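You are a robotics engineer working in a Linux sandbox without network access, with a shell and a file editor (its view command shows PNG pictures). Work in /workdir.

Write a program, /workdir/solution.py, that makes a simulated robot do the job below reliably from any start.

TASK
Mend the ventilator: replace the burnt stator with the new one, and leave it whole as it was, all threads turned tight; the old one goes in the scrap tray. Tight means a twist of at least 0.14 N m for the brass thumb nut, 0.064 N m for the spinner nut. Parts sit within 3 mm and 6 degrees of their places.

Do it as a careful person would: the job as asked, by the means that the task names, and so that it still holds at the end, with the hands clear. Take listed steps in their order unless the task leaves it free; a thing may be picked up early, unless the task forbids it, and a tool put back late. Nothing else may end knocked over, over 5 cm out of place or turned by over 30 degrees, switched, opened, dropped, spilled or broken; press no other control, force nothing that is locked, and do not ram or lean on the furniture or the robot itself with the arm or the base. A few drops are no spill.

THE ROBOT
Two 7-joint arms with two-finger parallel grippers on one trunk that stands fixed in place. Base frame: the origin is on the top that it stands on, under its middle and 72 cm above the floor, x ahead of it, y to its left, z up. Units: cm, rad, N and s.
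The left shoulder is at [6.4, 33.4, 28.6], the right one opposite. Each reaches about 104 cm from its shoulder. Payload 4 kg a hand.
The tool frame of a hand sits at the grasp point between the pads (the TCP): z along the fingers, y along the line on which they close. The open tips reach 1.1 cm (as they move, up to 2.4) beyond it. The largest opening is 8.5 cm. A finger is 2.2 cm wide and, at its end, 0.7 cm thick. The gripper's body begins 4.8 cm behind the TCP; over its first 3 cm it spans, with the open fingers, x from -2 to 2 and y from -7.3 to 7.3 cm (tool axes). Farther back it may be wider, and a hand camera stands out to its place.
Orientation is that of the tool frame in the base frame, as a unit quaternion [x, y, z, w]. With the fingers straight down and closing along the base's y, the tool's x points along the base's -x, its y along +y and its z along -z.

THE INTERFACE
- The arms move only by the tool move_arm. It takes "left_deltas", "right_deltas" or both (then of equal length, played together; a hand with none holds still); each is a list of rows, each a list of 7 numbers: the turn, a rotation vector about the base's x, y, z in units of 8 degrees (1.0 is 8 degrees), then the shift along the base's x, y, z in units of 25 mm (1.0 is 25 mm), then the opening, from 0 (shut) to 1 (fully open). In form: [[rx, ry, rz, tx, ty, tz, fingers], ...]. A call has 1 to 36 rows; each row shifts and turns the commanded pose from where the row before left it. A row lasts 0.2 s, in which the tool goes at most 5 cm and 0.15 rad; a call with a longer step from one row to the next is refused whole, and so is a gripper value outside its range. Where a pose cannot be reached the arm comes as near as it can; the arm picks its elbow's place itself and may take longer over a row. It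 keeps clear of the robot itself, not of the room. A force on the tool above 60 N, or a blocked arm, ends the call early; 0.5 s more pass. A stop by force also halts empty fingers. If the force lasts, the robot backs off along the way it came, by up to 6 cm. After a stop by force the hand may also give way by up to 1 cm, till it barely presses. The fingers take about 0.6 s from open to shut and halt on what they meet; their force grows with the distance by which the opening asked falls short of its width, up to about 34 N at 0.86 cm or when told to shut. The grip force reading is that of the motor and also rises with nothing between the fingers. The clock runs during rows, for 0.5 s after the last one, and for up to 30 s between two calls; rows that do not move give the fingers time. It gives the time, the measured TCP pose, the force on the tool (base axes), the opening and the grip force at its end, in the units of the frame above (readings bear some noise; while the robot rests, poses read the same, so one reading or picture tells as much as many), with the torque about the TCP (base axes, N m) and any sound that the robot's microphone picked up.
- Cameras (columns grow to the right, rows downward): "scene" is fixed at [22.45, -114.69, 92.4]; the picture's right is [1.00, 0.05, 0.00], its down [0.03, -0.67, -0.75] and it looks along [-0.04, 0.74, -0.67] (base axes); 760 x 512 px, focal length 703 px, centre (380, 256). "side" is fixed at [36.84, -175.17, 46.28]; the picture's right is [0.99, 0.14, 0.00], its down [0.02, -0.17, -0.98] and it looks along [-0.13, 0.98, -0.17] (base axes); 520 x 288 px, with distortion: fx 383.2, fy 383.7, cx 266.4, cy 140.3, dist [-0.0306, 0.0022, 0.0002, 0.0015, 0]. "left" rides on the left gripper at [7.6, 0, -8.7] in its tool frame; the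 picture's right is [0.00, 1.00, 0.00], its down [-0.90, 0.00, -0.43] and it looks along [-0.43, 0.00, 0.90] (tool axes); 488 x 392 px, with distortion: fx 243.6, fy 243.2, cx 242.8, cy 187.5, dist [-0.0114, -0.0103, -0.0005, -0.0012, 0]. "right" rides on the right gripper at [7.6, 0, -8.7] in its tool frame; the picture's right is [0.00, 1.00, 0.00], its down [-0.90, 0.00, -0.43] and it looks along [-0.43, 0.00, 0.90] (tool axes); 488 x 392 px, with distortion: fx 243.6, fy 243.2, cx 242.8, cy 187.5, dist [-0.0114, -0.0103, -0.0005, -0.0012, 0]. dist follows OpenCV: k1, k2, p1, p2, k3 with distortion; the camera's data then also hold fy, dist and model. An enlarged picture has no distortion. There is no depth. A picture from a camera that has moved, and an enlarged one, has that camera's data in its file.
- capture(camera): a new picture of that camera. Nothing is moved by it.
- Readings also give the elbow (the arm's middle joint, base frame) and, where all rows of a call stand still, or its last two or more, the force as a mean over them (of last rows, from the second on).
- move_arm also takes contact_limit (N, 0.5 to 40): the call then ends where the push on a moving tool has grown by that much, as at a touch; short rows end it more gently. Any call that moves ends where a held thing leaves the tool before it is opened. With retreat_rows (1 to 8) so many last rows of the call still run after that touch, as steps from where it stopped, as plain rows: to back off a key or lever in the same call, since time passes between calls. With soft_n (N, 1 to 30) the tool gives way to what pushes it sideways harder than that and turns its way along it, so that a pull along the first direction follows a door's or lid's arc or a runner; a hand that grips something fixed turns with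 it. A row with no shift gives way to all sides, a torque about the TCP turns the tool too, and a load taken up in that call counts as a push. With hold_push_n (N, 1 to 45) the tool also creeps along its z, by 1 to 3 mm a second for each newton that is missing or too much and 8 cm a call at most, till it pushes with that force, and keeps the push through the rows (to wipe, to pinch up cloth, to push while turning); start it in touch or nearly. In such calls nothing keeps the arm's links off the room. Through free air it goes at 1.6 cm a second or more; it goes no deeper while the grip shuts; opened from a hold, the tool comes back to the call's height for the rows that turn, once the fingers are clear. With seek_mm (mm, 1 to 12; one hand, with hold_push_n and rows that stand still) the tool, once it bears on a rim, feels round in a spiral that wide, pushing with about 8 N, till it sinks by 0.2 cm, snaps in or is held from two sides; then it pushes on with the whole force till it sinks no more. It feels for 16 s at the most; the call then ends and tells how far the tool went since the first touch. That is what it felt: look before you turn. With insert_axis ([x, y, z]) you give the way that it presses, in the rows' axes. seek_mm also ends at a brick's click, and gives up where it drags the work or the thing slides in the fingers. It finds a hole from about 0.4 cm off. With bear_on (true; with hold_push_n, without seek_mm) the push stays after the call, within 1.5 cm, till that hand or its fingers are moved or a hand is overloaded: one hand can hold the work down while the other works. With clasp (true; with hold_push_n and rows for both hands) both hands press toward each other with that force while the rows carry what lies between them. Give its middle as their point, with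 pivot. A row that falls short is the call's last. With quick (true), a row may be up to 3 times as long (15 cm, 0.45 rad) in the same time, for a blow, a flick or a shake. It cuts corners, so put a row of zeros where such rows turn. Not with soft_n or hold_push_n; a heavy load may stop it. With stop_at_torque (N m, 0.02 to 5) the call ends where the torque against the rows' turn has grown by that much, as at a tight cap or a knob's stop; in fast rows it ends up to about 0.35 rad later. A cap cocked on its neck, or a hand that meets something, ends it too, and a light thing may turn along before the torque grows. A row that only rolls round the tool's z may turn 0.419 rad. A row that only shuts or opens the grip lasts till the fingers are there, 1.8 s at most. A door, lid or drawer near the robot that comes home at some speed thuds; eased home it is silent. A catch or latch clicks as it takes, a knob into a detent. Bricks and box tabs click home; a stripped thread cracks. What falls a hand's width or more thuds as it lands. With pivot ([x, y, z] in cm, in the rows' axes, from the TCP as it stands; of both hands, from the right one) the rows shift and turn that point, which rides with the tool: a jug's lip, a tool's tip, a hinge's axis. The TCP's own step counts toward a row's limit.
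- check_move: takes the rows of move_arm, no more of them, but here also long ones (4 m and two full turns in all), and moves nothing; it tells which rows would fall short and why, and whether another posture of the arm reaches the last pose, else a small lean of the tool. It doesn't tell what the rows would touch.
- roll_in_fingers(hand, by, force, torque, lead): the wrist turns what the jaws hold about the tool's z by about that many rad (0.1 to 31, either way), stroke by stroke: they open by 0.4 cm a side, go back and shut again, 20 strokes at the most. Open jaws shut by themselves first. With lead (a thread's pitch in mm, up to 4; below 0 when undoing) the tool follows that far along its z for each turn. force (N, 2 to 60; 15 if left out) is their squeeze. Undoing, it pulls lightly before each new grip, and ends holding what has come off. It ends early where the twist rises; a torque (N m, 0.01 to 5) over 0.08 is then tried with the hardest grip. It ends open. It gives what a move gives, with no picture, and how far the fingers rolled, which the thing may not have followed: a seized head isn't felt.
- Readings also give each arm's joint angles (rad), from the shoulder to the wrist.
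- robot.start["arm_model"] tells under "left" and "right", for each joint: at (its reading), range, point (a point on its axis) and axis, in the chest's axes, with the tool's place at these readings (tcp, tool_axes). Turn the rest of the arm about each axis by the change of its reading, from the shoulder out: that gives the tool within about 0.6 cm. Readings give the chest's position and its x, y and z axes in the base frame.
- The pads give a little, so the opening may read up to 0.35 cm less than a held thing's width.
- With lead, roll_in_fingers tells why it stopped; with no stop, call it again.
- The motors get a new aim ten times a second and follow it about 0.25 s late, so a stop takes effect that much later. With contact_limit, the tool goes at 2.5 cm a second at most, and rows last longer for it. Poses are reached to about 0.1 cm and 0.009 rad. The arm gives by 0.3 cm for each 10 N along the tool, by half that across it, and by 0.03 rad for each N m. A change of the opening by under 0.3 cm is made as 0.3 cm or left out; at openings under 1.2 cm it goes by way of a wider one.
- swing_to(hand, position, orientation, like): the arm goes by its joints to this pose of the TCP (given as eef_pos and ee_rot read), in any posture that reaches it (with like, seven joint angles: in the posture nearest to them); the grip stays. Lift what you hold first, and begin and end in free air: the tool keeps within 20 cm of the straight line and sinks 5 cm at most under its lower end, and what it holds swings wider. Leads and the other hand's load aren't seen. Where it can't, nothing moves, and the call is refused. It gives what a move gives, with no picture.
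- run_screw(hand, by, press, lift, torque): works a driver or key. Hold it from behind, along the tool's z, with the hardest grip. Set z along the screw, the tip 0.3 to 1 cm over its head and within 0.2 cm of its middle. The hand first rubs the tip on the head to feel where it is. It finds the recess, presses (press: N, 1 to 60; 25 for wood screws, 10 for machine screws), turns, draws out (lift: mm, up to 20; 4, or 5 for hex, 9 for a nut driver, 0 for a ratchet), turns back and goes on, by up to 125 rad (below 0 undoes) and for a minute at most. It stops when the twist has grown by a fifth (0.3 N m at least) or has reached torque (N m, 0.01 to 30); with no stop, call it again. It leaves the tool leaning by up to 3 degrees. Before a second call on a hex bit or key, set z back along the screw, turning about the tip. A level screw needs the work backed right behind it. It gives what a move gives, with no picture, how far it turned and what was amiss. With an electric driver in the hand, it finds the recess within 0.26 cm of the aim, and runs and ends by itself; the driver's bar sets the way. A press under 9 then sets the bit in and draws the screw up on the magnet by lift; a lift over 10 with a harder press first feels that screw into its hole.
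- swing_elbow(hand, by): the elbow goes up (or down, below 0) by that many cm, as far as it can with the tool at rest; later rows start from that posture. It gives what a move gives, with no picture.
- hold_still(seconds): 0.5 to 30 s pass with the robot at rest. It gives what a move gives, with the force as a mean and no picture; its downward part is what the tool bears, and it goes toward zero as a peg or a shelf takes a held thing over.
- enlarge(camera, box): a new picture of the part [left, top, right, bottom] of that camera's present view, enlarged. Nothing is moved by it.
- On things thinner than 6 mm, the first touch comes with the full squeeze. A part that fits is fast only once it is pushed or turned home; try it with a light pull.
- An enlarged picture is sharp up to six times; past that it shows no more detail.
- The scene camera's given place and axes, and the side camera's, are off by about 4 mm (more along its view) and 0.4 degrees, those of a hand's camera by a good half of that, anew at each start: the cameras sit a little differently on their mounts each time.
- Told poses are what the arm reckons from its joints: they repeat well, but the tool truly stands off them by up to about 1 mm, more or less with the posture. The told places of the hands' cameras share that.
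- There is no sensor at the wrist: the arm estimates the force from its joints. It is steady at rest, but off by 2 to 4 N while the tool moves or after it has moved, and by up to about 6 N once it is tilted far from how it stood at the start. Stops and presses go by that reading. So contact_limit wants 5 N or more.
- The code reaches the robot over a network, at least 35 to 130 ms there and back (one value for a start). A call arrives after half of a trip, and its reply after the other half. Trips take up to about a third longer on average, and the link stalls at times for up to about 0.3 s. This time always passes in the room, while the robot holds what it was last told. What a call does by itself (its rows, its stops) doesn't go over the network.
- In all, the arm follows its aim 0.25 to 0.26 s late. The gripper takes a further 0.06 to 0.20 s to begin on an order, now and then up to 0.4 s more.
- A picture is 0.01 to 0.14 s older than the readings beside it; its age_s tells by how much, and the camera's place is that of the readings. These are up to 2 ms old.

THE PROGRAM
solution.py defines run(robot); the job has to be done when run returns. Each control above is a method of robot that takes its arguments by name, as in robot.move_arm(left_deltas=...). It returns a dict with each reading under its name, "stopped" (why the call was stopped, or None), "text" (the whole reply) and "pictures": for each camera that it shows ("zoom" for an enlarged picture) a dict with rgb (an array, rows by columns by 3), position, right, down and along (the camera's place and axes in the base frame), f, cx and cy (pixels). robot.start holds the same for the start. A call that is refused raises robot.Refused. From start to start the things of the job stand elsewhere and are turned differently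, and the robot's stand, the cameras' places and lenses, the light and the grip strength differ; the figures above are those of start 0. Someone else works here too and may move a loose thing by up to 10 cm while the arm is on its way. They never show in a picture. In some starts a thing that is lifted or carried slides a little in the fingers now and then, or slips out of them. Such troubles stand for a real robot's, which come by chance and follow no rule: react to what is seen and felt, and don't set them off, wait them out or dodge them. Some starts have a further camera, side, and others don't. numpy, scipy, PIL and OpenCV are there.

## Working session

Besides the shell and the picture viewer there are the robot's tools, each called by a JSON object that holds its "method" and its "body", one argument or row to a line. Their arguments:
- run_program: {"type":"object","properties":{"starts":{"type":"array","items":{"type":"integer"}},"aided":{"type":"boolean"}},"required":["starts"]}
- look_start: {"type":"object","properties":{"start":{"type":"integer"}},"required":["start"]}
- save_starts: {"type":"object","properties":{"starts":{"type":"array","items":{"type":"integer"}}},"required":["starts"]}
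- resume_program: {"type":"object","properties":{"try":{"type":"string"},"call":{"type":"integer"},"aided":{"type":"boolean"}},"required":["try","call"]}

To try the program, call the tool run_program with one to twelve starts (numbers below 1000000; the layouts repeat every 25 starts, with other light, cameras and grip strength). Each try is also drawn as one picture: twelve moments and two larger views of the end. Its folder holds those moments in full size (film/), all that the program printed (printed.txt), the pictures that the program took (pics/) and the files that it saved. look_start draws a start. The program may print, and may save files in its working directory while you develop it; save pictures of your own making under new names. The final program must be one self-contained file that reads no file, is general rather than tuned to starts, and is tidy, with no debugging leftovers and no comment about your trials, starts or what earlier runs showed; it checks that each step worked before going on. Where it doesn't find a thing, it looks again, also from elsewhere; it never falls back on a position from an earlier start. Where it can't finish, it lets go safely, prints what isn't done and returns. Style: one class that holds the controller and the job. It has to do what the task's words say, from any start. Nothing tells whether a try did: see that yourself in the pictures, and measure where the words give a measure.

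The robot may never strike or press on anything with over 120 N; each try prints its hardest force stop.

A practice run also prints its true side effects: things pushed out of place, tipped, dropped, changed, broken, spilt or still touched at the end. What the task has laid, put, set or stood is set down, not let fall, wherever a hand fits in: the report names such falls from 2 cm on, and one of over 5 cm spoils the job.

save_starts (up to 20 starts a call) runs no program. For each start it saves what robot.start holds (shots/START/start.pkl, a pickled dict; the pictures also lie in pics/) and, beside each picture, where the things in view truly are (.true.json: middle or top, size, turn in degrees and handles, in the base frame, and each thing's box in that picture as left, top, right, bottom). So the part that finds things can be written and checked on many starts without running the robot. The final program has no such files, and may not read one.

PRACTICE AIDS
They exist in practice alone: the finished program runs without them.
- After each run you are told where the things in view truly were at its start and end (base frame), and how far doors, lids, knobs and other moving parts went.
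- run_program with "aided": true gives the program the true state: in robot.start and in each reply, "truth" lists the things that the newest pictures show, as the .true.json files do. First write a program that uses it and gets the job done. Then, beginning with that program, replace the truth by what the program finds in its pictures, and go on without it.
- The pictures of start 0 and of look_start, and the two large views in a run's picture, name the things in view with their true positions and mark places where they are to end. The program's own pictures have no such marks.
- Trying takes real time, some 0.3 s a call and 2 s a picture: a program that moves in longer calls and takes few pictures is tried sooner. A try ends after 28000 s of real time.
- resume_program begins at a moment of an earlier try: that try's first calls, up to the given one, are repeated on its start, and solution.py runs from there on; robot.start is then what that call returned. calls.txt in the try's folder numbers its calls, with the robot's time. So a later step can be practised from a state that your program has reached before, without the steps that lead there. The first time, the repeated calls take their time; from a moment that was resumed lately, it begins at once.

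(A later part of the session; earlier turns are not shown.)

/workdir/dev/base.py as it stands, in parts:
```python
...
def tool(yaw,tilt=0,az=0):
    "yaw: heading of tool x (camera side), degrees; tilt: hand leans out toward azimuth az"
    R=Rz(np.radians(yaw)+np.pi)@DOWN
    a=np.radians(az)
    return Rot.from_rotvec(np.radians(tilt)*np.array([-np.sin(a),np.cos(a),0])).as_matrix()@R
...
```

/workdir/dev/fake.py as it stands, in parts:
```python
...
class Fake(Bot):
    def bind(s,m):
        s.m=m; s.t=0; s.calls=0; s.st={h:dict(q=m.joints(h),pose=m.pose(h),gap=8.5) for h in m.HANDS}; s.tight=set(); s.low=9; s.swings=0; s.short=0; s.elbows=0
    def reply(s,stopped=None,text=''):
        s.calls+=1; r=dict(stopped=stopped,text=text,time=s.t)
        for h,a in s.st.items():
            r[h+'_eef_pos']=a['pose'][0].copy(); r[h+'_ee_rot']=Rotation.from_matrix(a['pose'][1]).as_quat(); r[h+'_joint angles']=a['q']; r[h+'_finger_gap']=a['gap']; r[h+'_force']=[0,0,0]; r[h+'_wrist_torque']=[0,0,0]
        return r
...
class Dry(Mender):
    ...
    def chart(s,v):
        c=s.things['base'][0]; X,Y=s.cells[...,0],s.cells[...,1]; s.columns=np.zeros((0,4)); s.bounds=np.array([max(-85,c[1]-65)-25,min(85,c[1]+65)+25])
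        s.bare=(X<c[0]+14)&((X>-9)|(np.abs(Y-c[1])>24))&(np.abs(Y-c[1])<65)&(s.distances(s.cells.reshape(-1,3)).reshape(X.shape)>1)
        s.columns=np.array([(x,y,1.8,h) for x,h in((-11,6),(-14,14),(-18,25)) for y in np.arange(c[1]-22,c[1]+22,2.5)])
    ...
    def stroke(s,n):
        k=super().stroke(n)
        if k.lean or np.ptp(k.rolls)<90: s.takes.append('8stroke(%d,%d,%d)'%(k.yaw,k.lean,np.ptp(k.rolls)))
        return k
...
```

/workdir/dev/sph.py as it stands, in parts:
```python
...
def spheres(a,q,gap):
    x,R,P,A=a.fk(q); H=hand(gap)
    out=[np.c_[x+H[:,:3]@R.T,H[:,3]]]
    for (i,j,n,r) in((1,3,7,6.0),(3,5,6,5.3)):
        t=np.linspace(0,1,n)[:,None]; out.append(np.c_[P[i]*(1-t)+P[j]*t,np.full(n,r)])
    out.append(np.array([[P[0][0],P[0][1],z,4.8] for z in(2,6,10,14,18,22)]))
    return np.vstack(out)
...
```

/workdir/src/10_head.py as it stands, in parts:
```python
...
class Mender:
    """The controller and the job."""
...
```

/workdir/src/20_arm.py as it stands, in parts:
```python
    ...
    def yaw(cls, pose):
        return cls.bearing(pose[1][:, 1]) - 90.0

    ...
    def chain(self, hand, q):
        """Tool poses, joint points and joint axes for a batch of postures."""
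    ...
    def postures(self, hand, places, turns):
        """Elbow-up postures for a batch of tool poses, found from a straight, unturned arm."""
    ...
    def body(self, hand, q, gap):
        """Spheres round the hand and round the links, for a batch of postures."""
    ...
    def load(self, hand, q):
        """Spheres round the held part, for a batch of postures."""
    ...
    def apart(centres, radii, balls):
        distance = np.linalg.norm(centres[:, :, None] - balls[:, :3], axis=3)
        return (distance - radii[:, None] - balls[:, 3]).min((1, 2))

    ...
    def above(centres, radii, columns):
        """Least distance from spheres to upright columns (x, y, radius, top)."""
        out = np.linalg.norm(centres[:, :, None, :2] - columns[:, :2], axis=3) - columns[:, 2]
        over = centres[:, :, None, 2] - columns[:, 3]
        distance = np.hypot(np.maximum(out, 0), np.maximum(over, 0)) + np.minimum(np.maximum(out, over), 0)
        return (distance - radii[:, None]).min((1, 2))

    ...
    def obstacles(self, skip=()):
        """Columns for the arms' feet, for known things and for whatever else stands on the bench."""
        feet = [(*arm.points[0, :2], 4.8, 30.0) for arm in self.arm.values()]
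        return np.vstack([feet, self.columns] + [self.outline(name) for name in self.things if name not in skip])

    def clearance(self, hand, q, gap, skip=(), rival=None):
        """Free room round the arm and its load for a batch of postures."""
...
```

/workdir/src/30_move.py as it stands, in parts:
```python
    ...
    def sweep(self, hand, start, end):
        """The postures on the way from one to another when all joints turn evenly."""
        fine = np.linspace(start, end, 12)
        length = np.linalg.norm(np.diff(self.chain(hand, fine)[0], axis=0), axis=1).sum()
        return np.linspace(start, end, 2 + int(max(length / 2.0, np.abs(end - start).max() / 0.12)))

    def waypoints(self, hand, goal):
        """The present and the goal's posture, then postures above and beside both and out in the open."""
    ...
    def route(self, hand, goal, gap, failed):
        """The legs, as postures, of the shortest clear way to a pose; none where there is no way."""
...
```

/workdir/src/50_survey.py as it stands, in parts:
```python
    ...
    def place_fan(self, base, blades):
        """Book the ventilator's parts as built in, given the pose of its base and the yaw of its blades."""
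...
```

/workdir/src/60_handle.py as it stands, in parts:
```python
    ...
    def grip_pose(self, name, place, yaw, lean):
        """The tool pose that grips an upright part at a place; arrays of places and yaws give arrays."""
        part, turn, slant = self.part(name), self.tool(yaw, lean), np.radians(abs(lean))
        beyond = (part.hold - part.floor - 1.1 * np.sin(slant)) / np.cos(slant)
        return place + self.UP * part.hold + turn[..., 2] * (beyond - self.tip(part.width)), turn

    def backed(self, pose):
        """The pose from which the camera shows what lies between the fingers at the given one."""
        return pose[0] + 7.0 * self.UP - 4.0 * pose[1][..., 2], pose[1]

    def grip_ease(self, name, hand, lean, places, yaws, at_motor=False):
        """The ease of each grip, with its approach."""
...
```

```bash
cd /workdir && cat dev/tap.py dev/aid.py dev/fake.py dev/off.py dev/ds.py dev/tv.py dev/sub.py; cat dev/allfake.sh dev/lg.sh; ls dev runs
```

```text
# ---------------------------------------------------------------- practice only
import pickle, traceback
NAMES={'spinner':'spinner nut','impeller':'fan impeller','collar':'dust collar','nut':'brass thumb nut','shell':'front motor shell','tray':'scrap tray','rotor':'cage rotor','rear':'rear motor shell'}
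class Tap:
    def __init__(s,robot):
        s.r=robot; s.start=robot.start; s.Refused=robot.Refused; s.n=0; s.f=open('log.txt','w'); s.truth=s.start.get('truth',[]); s.known={}; s.note(s.truth); s.t=0
    def note(s,truth):
        for n in {t['name'] for t in truth}: s.known[n]=[t for t in truth if t['name']==n]
    def say(s,*a):
        print('[%d %.0fs]'%(s.n,s.t),*a); print('#',*a,file=s.f,flush=True)
    def __getattr__(s,fn):
        def call(**k):
            s.n+=1
            try: r=getattr(s.r,fn)(**k)
            except s.Refused as e:
                s.say('REFUSED',fn,str(e)[:200]); raise
            if 'truth' in r: s.truth=r['truth']; s.note(s.truth)
            s.t=r.get('time',s.t)
            h=k.get('hand') or ('left' if 'left_deltas' in k else 'right' if 'right_deltas' in k else None)
            opts={a:(len(b) if 'deltas' in a else b) for a,b in k.items() if a not in('like','orientation')}
            extra=[l[:220] for l in r['text'].split('\n') if l and not l.startswith(('left_','right_','chest','time','every row')) and 'joints allow' not in l]
            line='%d %.1f %s %s'%(s.n,s.t,fn,opts)
            if h and h+'_eef_pos' in r:
                R=Rotation.from_quat(r[h+'_ee_rot']).as_matrix()
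                line+=' p%s yaw%.0f F%s T%s gap%.2f q%s'%(r[h+'_eef_pos'],Mender.yaw((0,R))+180,r[h+'_force'],r[h+'_wrist_torque'],r[h+'_finger_gap'],np.round(r[h+'_joint angles'],2).tolist())
            print(line,extra or '',file=s.f,flush=True)
            if fn in('move_arm','swing_to','hold_still') and any(('as was asked' not in e and 'mean' not in e and 'elbow' not in e) for e in extra): s.say('   !',fn,extra)
            return r
        return call
def brief(t): return '%s %s y%.0f t%s'%(t['name'][:9],t.get('centre',t.get('top')),t['yaw'],t.get('tilt'))
class Watched(Mender):
    records=[]
    def keep(s,fn,name,view,**more):
        if view is None: return
        pic=dict(view.picture); pic['rgb']=cv2.imencode('.png',pic['rgb'])[1]
        h=view.hand; held=s.arm[h].held
        s.records.append(dict(fn=fn,name=name,hand=h,picture=pic,mount=s.arm[h].mount.copy(),tool=s.pose(h),gap=s.now[h+'_finger_gap'],call=s.robot.n,truth=s.robot.truth,
            things={n:(p.copy(),t.copy()) for n,(p,t) in s.things.items()},seats={n:(p.copy(),t.copy()) for n,(p,t) in s.seats.items()},built=set(s.built),held=held and dict(vars(held)),**more))
    def snap(s,h):
        v=super().snap(h); s.keep('snap',None,v); return v
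    def true_pose(s,name,near=None,fresh=False):
        key=NAMES.get(s.kind(name),name); ts=[t for t in s.robot.truth if t['name']==key] if fresh else s.robot.known.get(key,[])
        out=[]
        for t in ts:
            yaw=t['yaw']-90; k=s.kind(name)
            if k=='tray':
                c=np.array(t.get('centre',t.get('top')),float); c[2]=0; out.append((c,s.spin(s.wrap(yaw,90)),t)); continue
            c=np.array(t['centre'],float); c[2]=t['foot_top_z'][0]
            if k=='impeller': c=c-s.spin(yaw)@[0.42,0.5,0]
            out.append((c,s.spin(yaw),t))
        if near is not None: out.sort(key=lambda o:np.linalg.norm(o[0]-near))
        return out[0] if out else None
def traced(cls,*names):
    for n in names:
        def wrapper(s,*a,_f=getattr(cls,n),_n=n,**k):
            def fmt(x): return np.round(x,2).tolist() if isinstance(x,(np.ndarray,float)) else tuple(map(fmt,x)) if isinstance(x,tuple) else (x.name,round(x.yaw),x.lean,round(np.ptp(x.rolls))) if isinstance(x,SimpleNamespace) else x
            s.robot.say(_n,*map(fmt,a)); r=_f(s,*a,**k)
            if r is False: s.robot.say('   ',_n,'-> False')
            return r
        setattr(cls,n,wrapper)
traced(Watched,'take','set_down','insert','wind','tighten','comes_off','search','recover','bar_blades','unwind')
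def practise(cls,robot,job='mend'):
    tap=Tap(robot); m=cls(tap)
    try: getattr(m,job)(); tap.say('DONE')
    except Exception as e:
        tap.say('FAILED',repr(e)); print(traceback.format_exc()[-1800:])
    finally:
        pickle.dump(m.records,open('records.pkl','wb')); pickle.dump(dict(bare=m.bare,columns=m.columns,things=m.things,bounds=m.bounds),open('chart.pkl','wb'))
class Aided(Watched):
    def find_fan(s,views):
        c=s.true_pose('burnt stator')[0]*[1,1,0]; return (c,np.eye(3)),(c,s.true_pose('impeller')[1])
    def measure_fan(s,views):
        s.robot.say('mounts',{h:a.mount.round(2).tolist() for h,a in s.arm.items()}); return s.find_fan(views)
    def adopt(s,name,t):
        old=s.things.get(name); p,R=t[:2]
        if s.kind(name)!='tray':
            on=np.linalg.norm((p-s.seats[name][0])[:2])<0.5 and p[2]>1
            (s.built.add if on else s.built.discard)(name)
            if old is not None:
                R=s.spin(s.yaw(old)+s.wrap(s.yaw(t)-s.yaw(old),s.part(name).period)) if s.part(name).period>30 else old[1]
        s.things[name]=(p,R)
    def locate(s,name,views):
        if name in s.things: s.robot.capture(camera='scene')
        t=s.true_pose(name,s.things[name][0] if name in s.things else None)
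        s.robot.say('   locate',name,brief(t[2])); s.adopt(name,t); return True
    def inspect(s,h,name):
        p=s.things[name][0]; part=s.part(name)
        v=s.zoom(h,p+s.UP*part.height/2,part.radius+1.6 if name!='impeller' else 11); s.keep('inspect',name,v)
        t=s.true_pose(name,p,True)
        s.robot.say('   inspect',name,p.round(2),t and brief(t[2]))
        if name=='impeller': s.keep('hub',name,s.zoom(h,p+s.UP*3.0,3.6))
        if not t or np.linalg.norm(t[0]-p)>2 or t[2]['tilt']>8: return False
        s.adopt(name,t); return True
    def inspect_held(s,h):
        held=s.arm[h].held; name=held.name; part=s.part(name); p,R=s.compose(s.pose(h),held.pose)
        v=s.zoom(h,p+s.UP*part.height*0.7,min(part.radius,4.9 if name!='impeller' else 2.2)+1.0); s.keep('held',name,v)
        t=s.true_pose(name,p,True); s.robot.say('   held',name,p.round(2),round(s.yaw((p,R))),t and brief(t[2]))
        if t and t[2]['tilt']>3: return False
        if t and np.linalg.norm(t[0]-p)>0.12: held.pose=s.compose(s.invert(s.pose(h)),(t[0],R))
        return True
    def inspect_seat(s,h,name):
        k=s.kind(name); p=s.seats[name][0].copy(); p[2]=8.8 if k=='nut' else 10.5 if k in('stator','shell') else 13
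        s.keep('seat',name,s.zoom(h,p,6.0 if k in('stator','shell') else 2.2))
        s.robot.say('   seat',name,[brief(t) for t in s.robot.truth if 'rear' in t['name'] or 'rotor' in t['name']])
        t=s.true_pose('rear',None,True)
        if t:
            off=s.STUDS.get(name,np.zeros(3)); s.seats[name][0][:2]=(t[0]+t[1]@off)[:2]
            if k in('stator','shell'): s.seats[name]=(s.seats[name][0],t[1])
        t=s.true_pose('rotor',None,True)
        if name=='impeller' and t: s.seats[name]=(s.seats[name][0],t[1])
        return True
    def inspect_tray(s,h):
        s.keep('tray','tray',s.zoom(h,s.things['tray'][0],11)); t=s.true_pose('tray',None,True); s.robot.say('   tray',t and brief(t[2]))
        if t: s.things['tray']=t[:2]
        return True
    def stop_turning(s,stroke):
        super().stop_turning(stroke)
        if stroke.name=='spinner':
            s.snap(s.worker); s.robot.say([brief(t) for t in s.robot.truth if 'imp' in t['name'] or 'rotor' in t['name'] or 'spin' in t['name']])
            s.things['impeller']=(s.things['impeller'][0],s.true_pose('impeller')[1])
    def mend(s):
        super().mend(); s.robot.capture(camera='scene')
def run(robot): practise(Aided,robot)
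"kinematic stand-in for checking plans and logic offline"
import sys,time,traceback
sys.path.insert(0,'/workdir/dev')
from off import *
from scipy.spatial.transform import Rotation
class Fake(Bot):
    def bind(s,m):
        s.m=m; s.t=0; s.calls=0; s.st={h:dict(q=m.joints(h),pose=m.pose(h),gap=8.5) for h in m.HANDS}; s.tight=set(); s.low=9; s.swings=0; s.short=0; s.elbows=0
    def reply(s,stopped=None,text=''):
        s.calls+=1; r=dict(stopped=stopped,text=text,time=s.t)
        for h,a in s.st.items():
            r[h+'_eef_pos']=a['pose'][0].copy(); r[h+'_ee_rot']=Rotation.from_matrix(a['pose'][1]).as_quat(); r[h+'_joint angles']=a['q']; r[h+'_finger_gap']=a['gap']; r[h+'_force']=[0,0,0]; r[h+'_wrist_torque']=[0,0,0]
        return r
    def between(s,h):
        m=s.m; a=m.arm[h]
        if a.held: return a.held.name
        p=s.st[h]['pose'][0]
        for n,(pl,t) in m.things.items():
            if m.kind(n) in m.PARTS and 'room' not in n and np.linalg.norm((p-pl)[:2])<(2.5 if 'stator' in n else 1.7) and 0.3<p[2]-pl[2]-m.part(n).floor<3 and (n not in m.built or m.kind(n)=='nut' or not any(m.things[o][0][2]>pl[2] for o in m.built)): return n
    def move_arm(s,left_deltas=None,right_deltas=None,contact_limit=None,**k):
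        m=s.m; h='left' if left_deltas else 'right'; a=s.st[h]; rows=left_deltas or right_deltas; assert len(rows)<=36
        s.t+=0.6
        for r in rows:
            r=np.array(r); tw=np.radians(r[:3]*8); sh=r[3:6]*2.5
            p,R=a['pose']; roll=np.linalg.norm(np.cross(tw,R[:,2]))<1e-3
            assert np.linalg.norm(sh)<=5 and np.linalg.norm(tw)<=(0.419 if roll else 0.15),(r,)
            new=(p+sh,Rotation.from_rotvec(tw).as_matrix()@R); s.t+=0.2
            q,ok=m.solve(h,new[0][None],new[1][None],a['q'][None])
            if not ok[0]: print('   OUT OF REACH',h,new[0].round(1)); return s.reply(None,'out of reach')
            n=s.between(h); held=m.arm[h].held
            if contact_limit and held:
                pl=m.compose(new,held.pose)[0]; floor=0.0
                if np.linalg.norm((pl-m.seats[n][0])[:2])<0.5: floor=m.entry(n)[2]
                elif np.linalg.norm((pl-m.things['tray'][0])[:2])<3: floor=0.4
                if pl[2]<floor and sh[2]<0:
                    a['pose']=(new[0]+[0,0,floor-pl[2]],new[1]); a['q']=q[0]; return s.reply('force changed')
            if contact_limit and not held and n in s.tight and sh[2]>0 and a['gap']<m.part(n).width+0.1: return s.reply('force changed')
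            a['pose'],a['q']=new,q[0]; g=r[6]*8.5
            if n and g<m.part(n).width and a['gap']>=m.part(n).width-0.1: g=m.part(n).width-0.05
            a['gap']=g
        return s.reply()
    def check_move(s,left_deltas=None,right_deltas=None):
        h='left' if left_deltas else 'right'; a=s.st[h]; rows=left_deltas or right_deltas; assert len(rows)<=36
        q=a['q']; pose=a['pose']; s.calls+=1
        for r in rows:
            r=np.array(r); end=(pose[0]+r[3:6]*2.5,Rotation.from_rotvec(np.radians(r[:3]*8)).as_matrix()@pose[1])
            for p,R in s.m.between(pose,end):
                (q,),(ok,)=s.m.solve(h,p[None],R[None],q[None])
                if not ok: s.short+=1; return dict(text='would fall short')
            pose=end
        return dict(text='every row is in reach')
    def hold_still(s,seconds): s.t+=seconds; return s.reply()
    def roll_in_fingers(s,hand,**k): s.tight.add(s.between(hand)); s.t+=12; return s.reply('the twist rose to the torque asked for')
    def swing_elbow(s,hand,by):
        a=s.st[hand]; q=a['q'].copy(); s.elbows+=1
        def el(q): return s.m.chain(hand,q[None])[2][0,3,2]
        for f in range(80):
            pl,tu,po,ax=s.m.chain(hand,q[None]); J=np.concatenate([np.cross(ax,pl[:,None]-po),30*ax],2)[0]
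            nv=np.linalg.svd(J.T)[2][-1]; best=q
            for sg in (1,-1):
                qq,ok=s.m.solve(hand,a['pose'][0][None],a['pose'][1][None],(q+sg*0.05*nv)[None])
                if ok[0] and el(qq[0])>el(best)+0.01: best=qq[0]
            if best is q: break
            q=best
        a['q']=q; s.t+=3; return s.reply()
    def swing_to(s,hand,position,orientation,like):
        s.st[hand].update(q=np.array(like),pose=(np.array(position),Rotation.from_quat(orientation).as_matrix())); s.t+=5; s.swings+=1; return s.reply()
class Dry(Mender):
    verbose=False
    def snap(s,h): return types.SimpleNamespace(picture=None)
    def view(s,*a): return None
    def calibrate(s,h,v): print('  calib views',h,len(v),end=';'); return 99
    def find_fan(s,v):
        c=np.array(s.T['burnt stator']['centre'])*[1,1,0]; return (c,np.eye(3)),(c,np.eye(3))
    measure_fan=find_fan
    def locate(s,n,v):
        c=s.find_fan(0)[0][0]
        if n=='tray': s.things[n]=(c+[1.5,29,0],np.eye(3))
        else: t=s.T[n]; s.things[n]=(np.array(t['centre'])*[1,1,0],s.spin(t['yaw']))
    def chart(s,v):
        c=s.things['base'][0]; X,Y=s.cells[...,0],s.cells[...,1]; s.columns=np.zeros((0,4)); s.bounds=np.array([max(-85,c[1]-65)-25,min(85,c[1]+65)+25])
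        s.bare=(X<c[0]+14)&((X>-9)|(np.abs(Y-c[1])>24))&(np.abs(Y-c[1])<65)&(s.distances(s.cells.reshape(-1,3)).reshape(X.shape)>1)
        s.columns=np.array([(x,y,1.8,h) for x,h in((-11,6),(-14,14),(-18,25)) for y in np.arange(c[1]-22,c[1]+22,2.5)])
    def inspect(s,h,n): return True
    def inspect_held(s,h): return True
    def inspect_seat(s,h,n): return True
    def inspect_tray(s,h): return True
    def travel(s,h,goal,gap=None):
        try: return super().travel(h,goal,gap)
        except s.Blocked:
            s.takes.append('BLK8')
            if s.verbose:
                w=s.now[h+'_finger_gap'] if s.arm[h].held or gap is None else gap
                q,ok=s.postures(h,goal[0][None],goal[1][None])
                print('\n  NOWAY',h,s.arm[h].aim[0].round(1),round(s.hand_yaw(h)),'->',goal[0].round(1),round(s.yaw(goal)+180),s.joints(h).round(2),q.round(2),ok)
                if ok[0]: print(s.clearance(h,s.waypoints(h,goal),w).round(1))
                (c,r),(l,t)=s.body(h,q,w); rb=np.vstack([s.MAST,s.spheres(s.other(h))]); co=s.obstacles()
                print('\n    goal: cols',s.above(c,r,co),'robot',s.apart(c,r,rb),'links',s.apart(l,t,rb),'mast',s.apart(l,t,s.MAST),'other q',s.joints(s.other(h)).round(2))
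                if s.arm[h].held: print('     load',s.above(*s.load(h,q),co),s.apart(*s.load(h,q),rb))
            raise
    def stroke(s,n):
        k=super().stroke(n)
        if k.lean or np.ptp(k.rolls)<90: s.takes.append('8stroke(%d,%d,%d)'%(k.yaw,k.lean,np.ptp(k.rolls)))
        return k
    def take(s,n,h,lean,yaw):
        if s.verbose: print('\n  take',n,h,lean,round(yaw),s.things[n][0].round(1),end='')
        s.takes.append('%s:%s%s'%(n[:3]+n[-2:],h[0],lean or '')); return super().take(n,h,lean,yaw)
if __name__=='__main__':
    Dry.verbose='-v' in sys.argv
    for k in [int(a) for a in sys.argv[1:] if a!='-v']:
        t0=time.time(); b=Fake(k); m=Dry(b); b.bind(m); m.T=truth(k); m.takes=[]
        print(k,m.T['burnt stator']['centre'][:2],m.T.get('new stator',{}).get('centre'),end='')
        try: m.mend(); res='ok'
        except Exception as e:
            res='FAIL '+repr(e)
            if not isinstance(e,(RuntimeError,m.Blocked)) or Dry.verbose: traceback.print_exc()
        print(' ->',res,'t',round(b.t),'calls',b.calls,'swings',b.swings,'short',b.short,'elbows',b.elbows,'cpu',round(time.time()-t0),'takes',len(m.takes),' '.join(t for t in m.takes if 'or:' in t or '8' in t),flush=True)
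"offline access to the program's class"
import glob,json,pickle,types,numpy as np,cv2,sys,os
from PIL import Image
src=''.join(open(f).read() for f in sorted(glob.glob('/workdir/src/*.py')))
mod=types.ModuleType('sol'); exec(compile(src,'sol','exec'),mod.__dict__); Mender=mod.Mender
class Bot:
    class Refused(Exception): pass
    def __init__(s,k): s.start=pickle.load(open('/workdir/shots/%d/start.pkl'%k,'rb'))
def load(f):
    p=json.load(open(f[:-4]+'.json')); p={k:(np.array(v) if isinstance(v,list) else v) for k,v in p.items()}; p['rgb']=np.array(Image.open(f).convert('RGB')); return p
def truth(k):
    out={}
    for f in glob.glob('/workdir/shots/%d/pics/*.true.json'%k):
        for t in json.load(open(f))['things']: out[t['name']]=t
    return out
def show(ims,cols=3,out='/workdir/pics/m.png'):
    ims=[np.repeat(i[...,None],3,2) if i.ndim==2 else i for i in ims]
    H=max(i.shape[0] for i in ims);W=max(i.shape[1] for i in ims)
    M=np.zeros((H*((len(ims)+cols-1)//cols),W*min(cols,len(ims)),3),np.uint8)
    for k,i in enumerate(ims): M[H*(k//cols):H*(k//cols)+i.shape[0],W*(k%cols):W*(k%cols)+i.shape[1]]=i
    cv2.imwrite(out,M[...,::-1])
"the recorded pictures"
import pickle,cv2,numpy as np,glob
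from off import *
_c={}
def recs(run):
    run=run if isinstance(run,str) else '021_start%d'%run
    if run not in _c:
        R=pickle.load(open(f'/workdir/runs/{run}/records.pkl','rb'))
        for i,r in enumerate(R): r['picture']['rgb']=cv2.imdecode(r['picture']['rgb'],1); r['i']=i; r['run']=run
        _c[run]=R
    return _c[run]
def lab(im,t,w=None):
    im=np.ascontiguousarray(im).copy()
    if w: im=cv2.resize(im,(w,int(im.shape[0]*w/im.shape[1])),interpolation=cv2.INTER_AREA)
    cv2.putText(im,t,(3,12),0,0.42,(255,0,255),1); return im
def sheet(run,idx,cols=5,w=380):
    R=recs(run); show([lab(R[i]['picture']['rgb'],'%d %s %s'%(i,R[i]['fn'],R[i]['name']),w) for i in idx],cols)
from ds import *
import time
from scipy.spatial.transform import Rotation
M=Mender(Bot(0))
NAMES={'spinner':'spinner nut','impeller':'fan impeller','collar':'dust collar','nut':'brass thumb nut','shell':'front motor shell','tray':'scrap tray','rotor':'cage rotor','rear':'rear motor shell'}
def tp(r,name,near=None):
    k=M.kind(name); out=[]
    for t in r['truth']:
        if t['name']!=NAMES.get(k,name): continue
        yaw=t['yaw']-90; c=np.array(t.get('centre',t.get('top')),float); c[2]=t['foot_top_z'][0] if 'foot_top_z' in t else 0
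        if k=='impeller': c=c-M.spin(yaw)@[0.42,0.5,0]
        out.append((c,M.spin(yaw)))
    if near is not None: out.sort(key=lambda o:np.linalg.norm(o[0]-near))
    return out[0] if out else None
def vw(r): return M.view(r['picture'],r['hand'],r['mount'])
def over(v,shape,pose,t='',w=None,im=None):
    im=np.ascontiguousarray(v.rgb).copy() if im is None else im
    P=M.contours(shape,pose,v.eye)[0]@pose[1].T+pose[0]
    for x,y in M.project(v,P): cv2.circle(im,(int(x*16),int(y*16)),14,(0,255,0),-1,cv2.LINE_AA,4)
    return lab(im,t,w)
def sub(f,a,b,n=1):
    f=f if '/' in f else __import__('glob').glob('/workdir/src/%s*.py'%f)[0]
    s=open(f).read(); assert s.count(a)>=1,(f,a)
    assert n==0 or s.count(a)==n,('count',s.count(a),a)
    open(f,'w').write(s.replace(a,b))
cd /workdir; (OMP_NUM_THREADS=1 python3 dev/fake.py $(seq 0 12) > /tmp/a.txt 2>&1 & OMP_NUM_THREADS=1 python3 dev/fake.py $(seq 13 24) > /tmp/b.txt 2>&1; wait); cat /tmp/a.txt /tmp/b.txt | sed 's/  calib views//g' | cut -c1-230
# lg.sh run from to
awk -v a=$2 -v b=$3 '($1!="#" && $1>=a && $1<=b){p=1} ($1!="#" && $1>b){exit} p' /workdir/runs/$1/log.txt | grep -v "check_move {[^}]*} *$\|#    ! " | sed -E "s/\"(left|right) joints allow[^\"]*\",? ?//; s/_deltas//; s/'//g; s/, /,/g; s/\[\]$//; s/the force on the tool changed by as much as was asked.*/CONTACT/" | cut -c1-${4:-300}
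dev:
aid.py
allfake.sh
base.py
d.py
ds.py
e1.py
e2.py
e3.py
e4.py
exp.py
fake.py
kin.py
lg.sh
mont.py
off.py
ortho.py
plot.py
sph.py
sub.py
t1.py
t2.py
t3.py
t4.py
t5.py
t6.py
t7.py
t8.py
t9.py
tap.py
tv.py

runs:
002_start1
004_start8
005_start8
006_start8
007_start8
008_start8
009_start8
010_start8
011_start8
012_start8
013_start8
014_start8
015_start0
015_start17
015_start2
015_start3
015_start4
015_start9
016_start8
017_start8
018_start8
019_start8
020_start3
021_start0
021_start1
021_start3
021_start9
```

```bash
cd /workdir/dev && tail -12 ../runs/021_start0/log.txt | cut -c1-330; cat > b1.py <<'E'
from fake import *
import pickle
b=Fake(0); m=Mender(b); b.bind(m)
C=pickle.load(open('/workdir/runs/021_start0/chart.pkl','rb'))
m.bare,m.columns,m.things,m.bounds=C['bare'],C['columns'],C['things'],C['bounds']
print({n:(p.round(1).tolist(),round(m.yaw((p,t)))) for n,(p,t) in m.things.items()})
th=dict(m.things); m.place_fan(m.things['base'],0); m.things=th; m.built=set(m.seats)-{'burnt stator'}
m.worker,m.helper='left','right'
q=np.array([1.45,0.74,0.26,0.9,-0.17,1.53,-2.29]); p,R=m.chain('left',q[None])[:2]; print(p,m.yaw((0,R[0]))+180)
pose=(np.array([19.15,-25.0,27.2]),m.tool(60))
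b.st['left'].update(q=q,pose=pose,gap=4.6); m.arm['left'].aim=pose; m.arm['left'].gap=4.6
h=m.arm['right'].home; b.st['right'].update(q=m.postures('right',h[0][None],h[1][None])[0][0],pose=h); m.arm['right'].aim=h
m.now=b.reply()
s=m.stroke('spinner'); print(s)
goal=m.backed(m.grip_pose('spinner',m.things['spinner'][0],s.yaw,s.lean)); print(goal[0])
n=m.waypoints('left',goal); print(n[:2].round(2)); print(m.clearance('left',n,4.6).round(1))
print(len(m.route('left',goal,4.6,[])))
E
python3 b1.py
```

```text
638 1203.4 move_arm {'left_deltas': 1} p[19.23, -25.01, 16.31] yaw60 F[2.3, 1.8, 1.4] T[-0.3, 0.36, 0.11] gap4.59 q[1.46, 0.8, 0.24, 1.13, -0.19, 1.24, -2.27] ["left joints allow a turn about the tool's z of: [3.491, -1.047]"]
#    ! move_arm ["left joints allow a turn about the tool's z of: [3.491, -1.047]"]
639 1206.4 move_arm {'left_deltas': 8} p[19.13, -25.01, 27.16] yaw60 F[1.8, 1.7, 1.5] T[-0.15, 0.43, 0.01] gap4.59 q[1.45, 0.74, 0.26, 0.9, -0.17, 1.53, -2.29] ["left joints allow a turn about the tool's z of: [5.76, -0.873]"]
#    ! move_arm ["left joints allow a turn about the tool's z of: [5.76, -0.873]"]
640 1207.4 hold_still {'seconds': 0.5} 
641 1207.4 enlarge {'camera': 'left', 'box': [196, 132, 285, 204]} ['5.42 times; it has an f, cx and cy of its own']
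#    inspect spinner [ 19.21 -25.07  14.04] spinner n [19.2, -25.0, 15.2] y-151 t0
642 1208.4 swing_elbow {'hand': 'left', 'by': 25.0} p[19.15, -25.01, 27.17] yaw60 F[1.7, 1.6, 1.5] T[-0.12, 0.42, 0.0] gap4.59 q[1.45, 0.74, 0.26, 0.9, -0.17, 1.53, -2.29] ['left hand out of reach, approached as far as the arm can: row 1']
#    ! swing_elbow ['left hand out of reach, approached as far as the arm can: row 1']
# unwind left
#     unwind -> False
# FAILED Blocked('the left arm has no clear way')
{'base': ([19.2, -25.0, 0.0], 0), 'rotor': ([19.2, -25.0, 0.0], 0), 'tray': ([20.7, 4.0, 0.0], 0), 'burnt stator': ([20.7, 4.0, 0.4], 0), 'new stator': ([19.1, -25.1, 2.2], -180), 'shell': ([19.2, -25.0, 5.2], 0), 'second nut': ([16.2, -22.0, 7.4], -225), 'first nut': ([22.1, -27.9, 7.4], -45), 'collar': ([19.2, -25.1, 8.8], 0), 'impeller': ([19.2, -25.0, 10.4], 34), 'spinner': ([19.2, -25.0, 14.1], -90)}
[[ 19.36970716 -24.8298987   26.86978733]] 59.746001417334824
namespace(name='spinner', yaw=np.float64(330.0), lean=0, rolls=array([-60., -36., -12.,  12.,  36.,  60.]))
[ 19.2        -25.          27.70616848]
[[ 1.45  0.73  0.26  0.9  -0.17  1.52 -2.3 ]
 [ 1.35  0.73  0.02  0.89 -0.01  1.53 -0.81]]
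[ 3.8  3.   3.2  2.8  7.7  9.9 16.3 21.8 13.  12.8  2.2 21.9 24.3 22.
 20.2  2.2  2.3  7.6  9.1 15.4 22.8 14.2 12.9  5.  21.5 24.3 22.9 22.9
  5. ]
1
```

```bash
cd /workdir/dev && cat ../src/*.py > /tmp/new.py && diff <(sed -n '/def waypoints/,/def rest/p' ../solution.py) <(sed -n '/def waypoints/,/def rest/p' /tmp/new.py); diff <(sed -n '/def stroke/,/def stop_turning/p' ../solution.py | head -90) <(sed -n '/def stroke/,/def stop_turning/p' /tmp/new.py) | head -30; grep -n "right" ../runs/021_start0/log.txt | tail -5 | cut -c1-300; ls ../runs/021_start0; tail -30 ../runs/021_start0/printed.txt
```

```text
712:417 766.1 check_move {'right_deltas': 13} 
713:418 774.1 move_arm {'right_deltas': 36} p[37.94, -54.97, 32.03] yaw-34 F[-0.9, 2.0, -0.6] T[-0.22, -0.23, -0.01] gap8.51 q[0.03, 0.24, 0.81, 1.61, -0.18, 1.38, 0.21] ["right joints allow a turn about the tool's z of: [4.189, -2.967]"]
714:#    ! move_arm ["right joints allow a turn about the tool's z of: [4.189, -2.967]"]
715:419 775.0 swing_elbow {'hand': 'right', 'by': 25.0} p[37.94, -54.94, 31.99] yaw-34 F[-0.9, 1.9, -0.6] T[-0.22, -0.24, -0.01] gap8.51 q[0.03, 0.24, 0.81, 1.61, -0.18, 1.38, 0.21] ['right hand out of reach, approached as far as the arm can: row 1']
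716:#    ! swing_elbow ['right hand out of reach, approached as far as the arm can: row 1']
calls.txt
chart.pkl
film.png
log.txt
printed.txt
records.pkl
solution.py
[637 1202s]    ! move_arm ["left joints allow a turn about the tool's z of: [3.491, -1.047]"]
[638 1203s]    ! move_arm ["left joints allow a turn about the tool's z of: [3.491, -1.047]"]
[639 1206s]    ! move_arm ["left joints allow a turn about the tool's z of: [5.76, -0.873]"]
[641 1207s]    inspect spinner [ 19.21 -25.07  14.04] spinner n [19.2, -25.0, 15.2] y-151 t0
[642 1208s]    ! swing_elbow ['left hand out of reach, approached as far as the arm can: row 1']
[642 1208s] unwind left
[642 1208s]     unwind -> False
[642 1208s] FAILED Blocked('the left arm has no clear way')
Traceback (most recent call last):
  File "solution.py", line 1300, in practise
    try: getattr(m,job)(); tap.say('DONE')
         ~~~~~~~~~~~~~~^^
  File "solution.py", line 1358, in mend
    super().mend(); s.robot.capture(camera='scene')
    ~~~~~~~~~~~~^^
  File "solution.py", line 1210, in mend
    self.screw_on("spinner")
    ~~~~~~~~~~~~~^^^^^^^^^^^
  File "solution.py", line 1095, in screw_on
    stroke = self.start_turning(name)
  File "solution.py", line 1027, in start_turning
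    if self.reach_for(name, self.worker, stroke.lean, stroke.yaw):
       ~~~~~~~~~~~~~~^^^^^^^^^^^^^^^^^^^^^^^^^^^^^^^^^^^^^^^^^^^^
  File "solution.py", line 856, in reach_for
    self.travel(hand, self.backed(self.grip_pose(name, expected[0], yaw, lean)), self.opening(name))
    ~~~~~~~~~~~^^^^^^^^^^^^^^^^^^^^^^^^^^^^^^^^^^^^^^^^^^^^^^^^^^^^^^^^^^^^^^^^^^^^^^^^^^^^^^^^^^^^^
  File "solution.py", line 476, in travel
    raise self.Blocked("the %s arm has no clear way" % hand)
<run_path>.Mender.Blocked: the left arm has no clear way
```

```bash
cd /workdir/dev && sed -i "s/q=m.postures('right',h\[0\]\[None\],h\[1\]\[None\])\[0\]\[0\]/q=np.array([0.03, 0.24, 0.81, 1.61, -0.18, 1.38, 0.21])/" b1.py && cat >> b1.py <<'E'
print(m.postures('right',h[0][None],h[1][None]))
leg=m.sweep('left',n[0],n[1]); print(m.clearance('left',leg,4.6).round(1))
(c,r),(l,t)=m.body('left',leg,4.6); rb=m.spheres('right'); co=m.obstacles()
print('cols',m.above(c,r,co).round(1),'robot',m.apart(c,r,rb).round(1),'links',m.apart(l,t,rb).round(1),'mast',m.apart(l,t,m.MAST).round(1))
for yaw in range(0,360,12):
    goal=m.backed(m.grip_pose('spinner',m.things['spinner'][0],yaw,0)); print(yaw,m.grip_ease('spinner','left',0,m.things['spinner'][0],np.array([yaw]),True).round(2),len(m.route('left',goal,4.6,[])))
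E
python3 b1.py; awk '$1>=600' ../runs/021_start0/log.txt | grep -v "^#" | cut -c1-200 | tail -45
```

```text
{'base': ([19.2, -25.0, 0.0], 0), 'rotor': ([19.2, -25.0, 0.0], 0), 'tray': ([20.7, 4.0, 0.0], 0), 'burnt stator': ([20.7, 4.0, 0.4], 0), 'new stator': ([19.1, -25.1, 2.2], -180), 'shell': ([19.2, -25.0, 5.2], 0), 'second nut': ([16.2, -22.0, 7.4], -225), 'first nut': ([22.1, -27.9, 7.4], -45), 'collar': ([19.2, -25.1, 8.8], 0), 'impeller': ([19.2, -25.0, 10.4], 34), 'spinner': ([19.2, -25.0, 14.1], -90)}
[[ 19.36970716 -24.8298987   26.86978733]] 59.746001417334824
namespace(name='spinner', yaw=np.float64(330.0), lean=0, rolls=array([-60., -36., -12.,  12.,  36.,  60.]))
[ 19.2        -25.          27.70616848]
[[ 1.45  0.73  0.26  0.9  -0.17  1.52 -2.3 ]
 [ 1.35  0.73  0.02  0.89 -0.01  1.53 -0.81]]
[-0.5 -0.6 -1.4 -2.1  1.5  5.5 11.7 21.8 13.  12.8  2.2 21.1 24.3 22.
 20.2  2.2 -1.4  1.5  5.5 11.7 22.8 14.2 12.9  5.  21.2 24.3 22.9 22.9
  5. ]
0
(array([[-6.05421459e-01,  1.94228290e-01,  3.31484744e-04,
         1.59972535e+00,  6.41756706e-05,  1.34689245e+00,
         1.22222293e-02]]), array([ True]))
[-0.5 -0.5 -0.5 -0.5 -0.5 -0.5 -0.5 -0.6 -0.6 -0.6 -0.6 -0.6 -0.6 -0.6]
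cols [7.3 7.7 8.2 8.5 8.5 8.5 8.3 7.9 7.4 7.  6.6 6.2 5.9 5.6] robot [-0.2 -0.2 -0.2 -0.2 -0.2 -0.2 -0.2 -0.2 -0.2 -0.2 -0.2 -0.2 -0.2 -0.2] links [-0.5 -0.5 -0.5 -0.5 -0.5 -0.5 -0.5 -0.6 -0.6 -0.6 -0.6 -0.6 -0.6 -0.6] mast [14.5 14.7 14.8 15.  15.2 15.4 15.6 15.7 15.9 16.1 16.3 16.4 16.6 16.8]
0 [-0.45] 0
12 [-0.49] 0
24 [-0.52] 0
36 [-0.55] 0
48 [-0.58] 0
60 [-0.61] 0
72 [-0.64] 0
84 [-0.68] 0
96 [-0.71] 0
108 [-0.93] 0
120 [-1.29] 0
132 [-1.28] 0
144 [-0.91] 0
156 [-0.99] 0
168 [-2.11] 0
180 [-2.96] 0
192 [-inf] 0
204 [-inf] 0
216 [-inf] 0
228 [-inf] 0
240 [-inf] 0
252 [-inf] 0
264 [-2.7] 0
276 [-1.77] 0
288 [-0.61] 0
300 [-0.9] 0
312 [-0.96] 0
324 [-0.65] 0
336 [-0.39] 0
348 [-0.42] 0
600 1164.5 move_arm {'left_deltas': 1} p[19.21, -25.07, 19.91] yaw34 F[0.1, 0.2, 0.1] T[-0.03, 0.14, -0.21] gap3.99 q[1.42, 0.77, 0.16, 1.07, -0.11, 1.32, -1.87] ["left joints allow a turn about the t
601 1165.5 move_arm {'left_deltas': 1, 'contact_limit': 12} p[19.2, -25.09, 18.86] yaw34 F[1.6, -0.5, 0.9] T[0.12, 0.4, -0.09] gap3.99 q[1.42, 0.78, 0.16, 1.09, -0.11, 1.29, -1.87] ["left joints allow
602 1166.2 move_arm {'left_deltas': 1} p[19.21, -24.95, 18.97] yaw34 F[-0.4, 1.2, -1.4] T[-0.15, 0.07, -0.11] gap3.99 q[1.42, 0.77, 0.16, 1.09, -0.11, 1.29, -1.87] ["left joints allow a turn about the
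603 1167.0 move_arm {'left_deltas': 1} p[19.21, -25.08, 18.92] yaw34 F[-1.4, 1.5, -0.8] T[-0.22, -0.07, -0.11] gap3.99 q[1.42, 0.77, 0.16, 1.08, -0.11, 1.29, -1.87] ["left joints allow a turn about th
604 1167.8 move_arm {'left_deltas': 1} p[19.2, -24.98, 18.91] yaw34 F[0.4, 2.0, 0.5] T[-0.31, 0.14, -0.06] gap3.99 q[1.42, 0.77, 0.16, 1.09, -0.11, 1.29, -1.87] ["left joints allow a turn about the to
605 1171.5 move_arm {'left_deltas': 14, 'contact_limit': 6} p[19.17, -25.05, 15.13] yaw34 F[0.6, 0.0, -0.1] T[0.03, 0.23, -0.06] gap3.99 q[1.42, 0.81, 0.15, 1.15, -0.12, 1.2, -1.86] ["left joints allo
606 1172.6 move_arm {'left_deltas': 1} p[19.17, -25.05, 15.12] yaw34 F[0.6, -0.1, -0.6] T[0.0, 0.22, -0.06] gap5.41 q[1.42, 0.81, 0.15, 1.15, -0.12, 1.2, -1.86] ["left joints allow a turn about the to
607 1174.8 move_arm {'left_deltas': 8} p[19.16, -25.01, 26.1] yaw34 F[-1.4, 0.1, 0.1] T[0.03, 0.03, -0.11] gap5.41 q[1.42, 0.73, 0.16, 0.93, -0.11, 1.49, -1.88] ["left joints allow a turn about the to
608 1175.9 hold_still {'seconds': 0.5} 
609 1175.9 enlarge {'camera': 'left', 'box': [99, 47, 381, 274]} ['1.70 times; it has an f, cx and cy of its own']
610 1177.0 hold_still {'seconds': 0.5} 
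611 1177.0 enlarge {'camera': 'left', 'box': [191, 126, 288, 204]} ['5.00 times; it has an f, cx and cy of its own']
612 1177.0 check_move {'left_deltas': 3} 
613 1178.8 move_arm {'left_deltas': 5} p[19.23, -24.96, 27.41] yaw60 F[0.5, -1.8, 0.5] T[0.48, -0.05, -0.05] gap4.59 q[1.45, 0.73, 0.26, 0.9, -0.17, 1.53, -2.3] ["left joints allow a turn about the to
614 1179.7 swing_elbow {'hand': 'left', 'by': 25.0} p[19.25, -24.96, 27.37] yaw60 F[0.4, -1.8, 0.6] T[0.46, -0.06, -0.04] gap4.59 q[1.45, 0.73, 0.26, 0.9, -0.17, 1.53, -2.3] ['left hand out of reach, 
615 1180.7 hold_still {'seconds': 0.5} 
616 1180.7 enlarge {'camera': 'left', 'box': [198, 127, 279, 192]} ['6.00 times; it has an f, cx and cy of its own']
617 1181.7 swing_elbow {'hand': 'left', 'by': 25.0} p[19.25, -24.96, 27.38] yaw60 F[0.4, -1.6, 0.6] T[0.44, -0.06, -0.05] gap4.59 q[1.45, 0.73, 0.26, 0.9, -0.17, 1.53, -2.3] ['left hand out of reach, 
618 1181.7 check_move {'left_deltas': 6} 
619 1183.7 move_arm {'left_deltas': 6} p[11.99, -9.99, 13.54] yaw60 F[-0.4, -1.0, 0.4] T[0.12, 0.05, -0.06] gap4.59 q[1.59, 0.5, 0.23, 1.81, -0.15, 0.85, -2.33] ["left joints allow a turn about the to
620 1184.7 hold_still {'seconds': 0.5} 
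621 1184.7 enlarge {'camera': 'left', 'box': [195, 131, 283, 201]} ['5.54 times; it has an f, cx and cy of its own']
622 1184.7 check_move {'left_deltas': 2} 
623 1185.8 move_arm {'left_deltas': 2} p[12.05, -9.98, 9.12] yaw60 F[-0.1, 0.0, 1.0] T[-0.1, -0.08, 0.21] gap4.59 q[1.57, 0.58, 0.21, 1.86, -0.18, 0.73, -2.31] ["left joints allow a turn about the too
624 1189.2 move_arm {'left_deltas': 14, 'contact_limit': 9} p[12.0, -9.98, 2.54] yaw60 F[0.1, 0.5, 0.4] T[-0.03, -0.01, 0.02] gap4.59 q[1.55, 0.71, 0.18, 1.9, -0.23, 0.55, -2.27] ["left joints allow a
625 1190.4 move_arm {'left_deltas': 1} p[12.0, -9.97, 2.54] yaw60 F[0.2, 0.5, 0.9] T[-0.03, -0.01, 0.03] gap3.20 q[1.55, 0.71, 0.18, 1.9, -0.23, 0.55, -2.27] ["left joints allow a turn about the tool'
626 1191.7 move_arm {'left_deltas': 4} p[12.04, -10.05, 6.56] yaw60 F[0.0, 1.9, 1.1] T[-0.18, 0.06, -0.11] gap3.20 q[1.57, 0.63, 0.21, 1.87, -0.2, 0.66, -2.29] ["left joints allow a turn about the too
627 1191.7 check_move {'left_deltas': 6} 
628 1193.6 move_arm {'left_deltas': 6} p[12.01, -10.05, 16.55] yaw60 F[1.2, 2.0, -0.6] T[-0.34, 0.19, -0.13] gap3.20 q[1.61, 0.46, 0.26, 1.77, -0.14, 0.94, -2.34] ["left joints allow a turn about the 
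629 1193.6 check_move {'left_deltas': 9} 
630 1196.1 move_arm {'left_deltas': 9} p[19.23, -25.0, 17.63] yaw60 F[-1.4, 0.0, -0.3] T[-0.06, -0.12, -0.08] gap3.20 q[1.46, 0.79, 0.25, 1.11, -0.18, 1.27, -2.27] ["left joints allow a turn about the
631 1196.9 swing_elbow {'hand': 'left', 'by': 25.0} p[19.2, -24.99, 17.68] yaw60 F[-1.3, -0.2, 0.0] T[-0.01, -0.08, -0.09] gap3.20 q[1.46, 0.78, 0.25, 1.11, -0.18, 1.27, -2.27] ['left hand out of reac
632 1198.0 hold_still {'seconds': 0.5} 
633 1198.0 enlarge {'camera': 'left', 'box': [172, 198, 302, 303]} ['3.70 times; it has an f, cx and cy of its own']
634 1198.8 move_arm {'left_deltas': 1} p[19.2, -24.98, 17.67] yaw60 F[-1.2, -0.1, 0.1] T[-0.03, -0.08, -0.09] gap3.20 q[1.46, 0.78, 0.25, 1.11, -0.18, 1.27, -2.27] ["left joints allow a turn about the
635 1200.5 move_arm {'left_deltas': 1, 'contact_limit': 12} p[19.3, -24.99, 16.64] yaw60 F[-0.4, 0.2, 1.6] T[-0.06, 0.06, -0.02] gap3.20 q[1.46, 0.79, 0.24, 1.13, -0.19, 1.24, -2.26] ["left joints all
636 1201.3 move_arm {'left_deltas': 1} p[19.22, -25.01, 16.81] yaw60 F[0.6, 1.0, 0.9] T[-0.18, 0.12, 0.02] gap3.20 q[1.46, 0.79, 0.24, 1.12, -0.19, 1.25, -2.27] ["left joints allow a turn about the to
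637 1202.3 move_arm {'left_deltas': 2, 'contact_limit': 6} p[19.23, -25.05, 16.57] yaw60 F[0.9, 1.5, 3.6] T[-0.23, 0.18, 0.05] gap3.20 q[1.46, 0.8, 0.24, 1.13, -0.19, 1.24, -2.27] ["left joints allow 
638 1203.4 move_arm {'left_deltas': 1} p[19.23, -25.01, 16.31] yaw60 F[2.3, 1.8, 1.4] T[-0.3, 0.36, 0.11] gap4.59 q[1.46, 0.8, 0.24, 1.13, -0.19, 1.24, -2.27] ["left joints allow a turn about the tool
639 1206.4 move_arm {'left_deltas': 8} p[19.13, -25.01, 27.16] yaw60 F[1.8, 1.7, 1.5] T[-0.15, 0.43, 0.01] gap4.59 q[1.45, 0.74, 0.26, 0.9, -0.17, 1.53, -2.29] ["left joints allow a turn about the too
640 1207.4 hold_still {'seconds': 0.5} 
641 1207.4 enlarge {'camera': 'left', 'box': [196, 132, 285, 204]} ['5.42 times; it has an f, cx and cy of its own']
642 1208.4 swing_elbow {'hand': 'left', 'by': 25.0} p[19.15, -25.01, 27.17] yaw60 F[1.7, 1.6, 1.5] T[-0.12, 0.42, 0.0] gap4.59 q[1.45, 0.74, 0.26, 0.9, -0.17, 1.53, -2.29] ['left hand out of reach, ap
```

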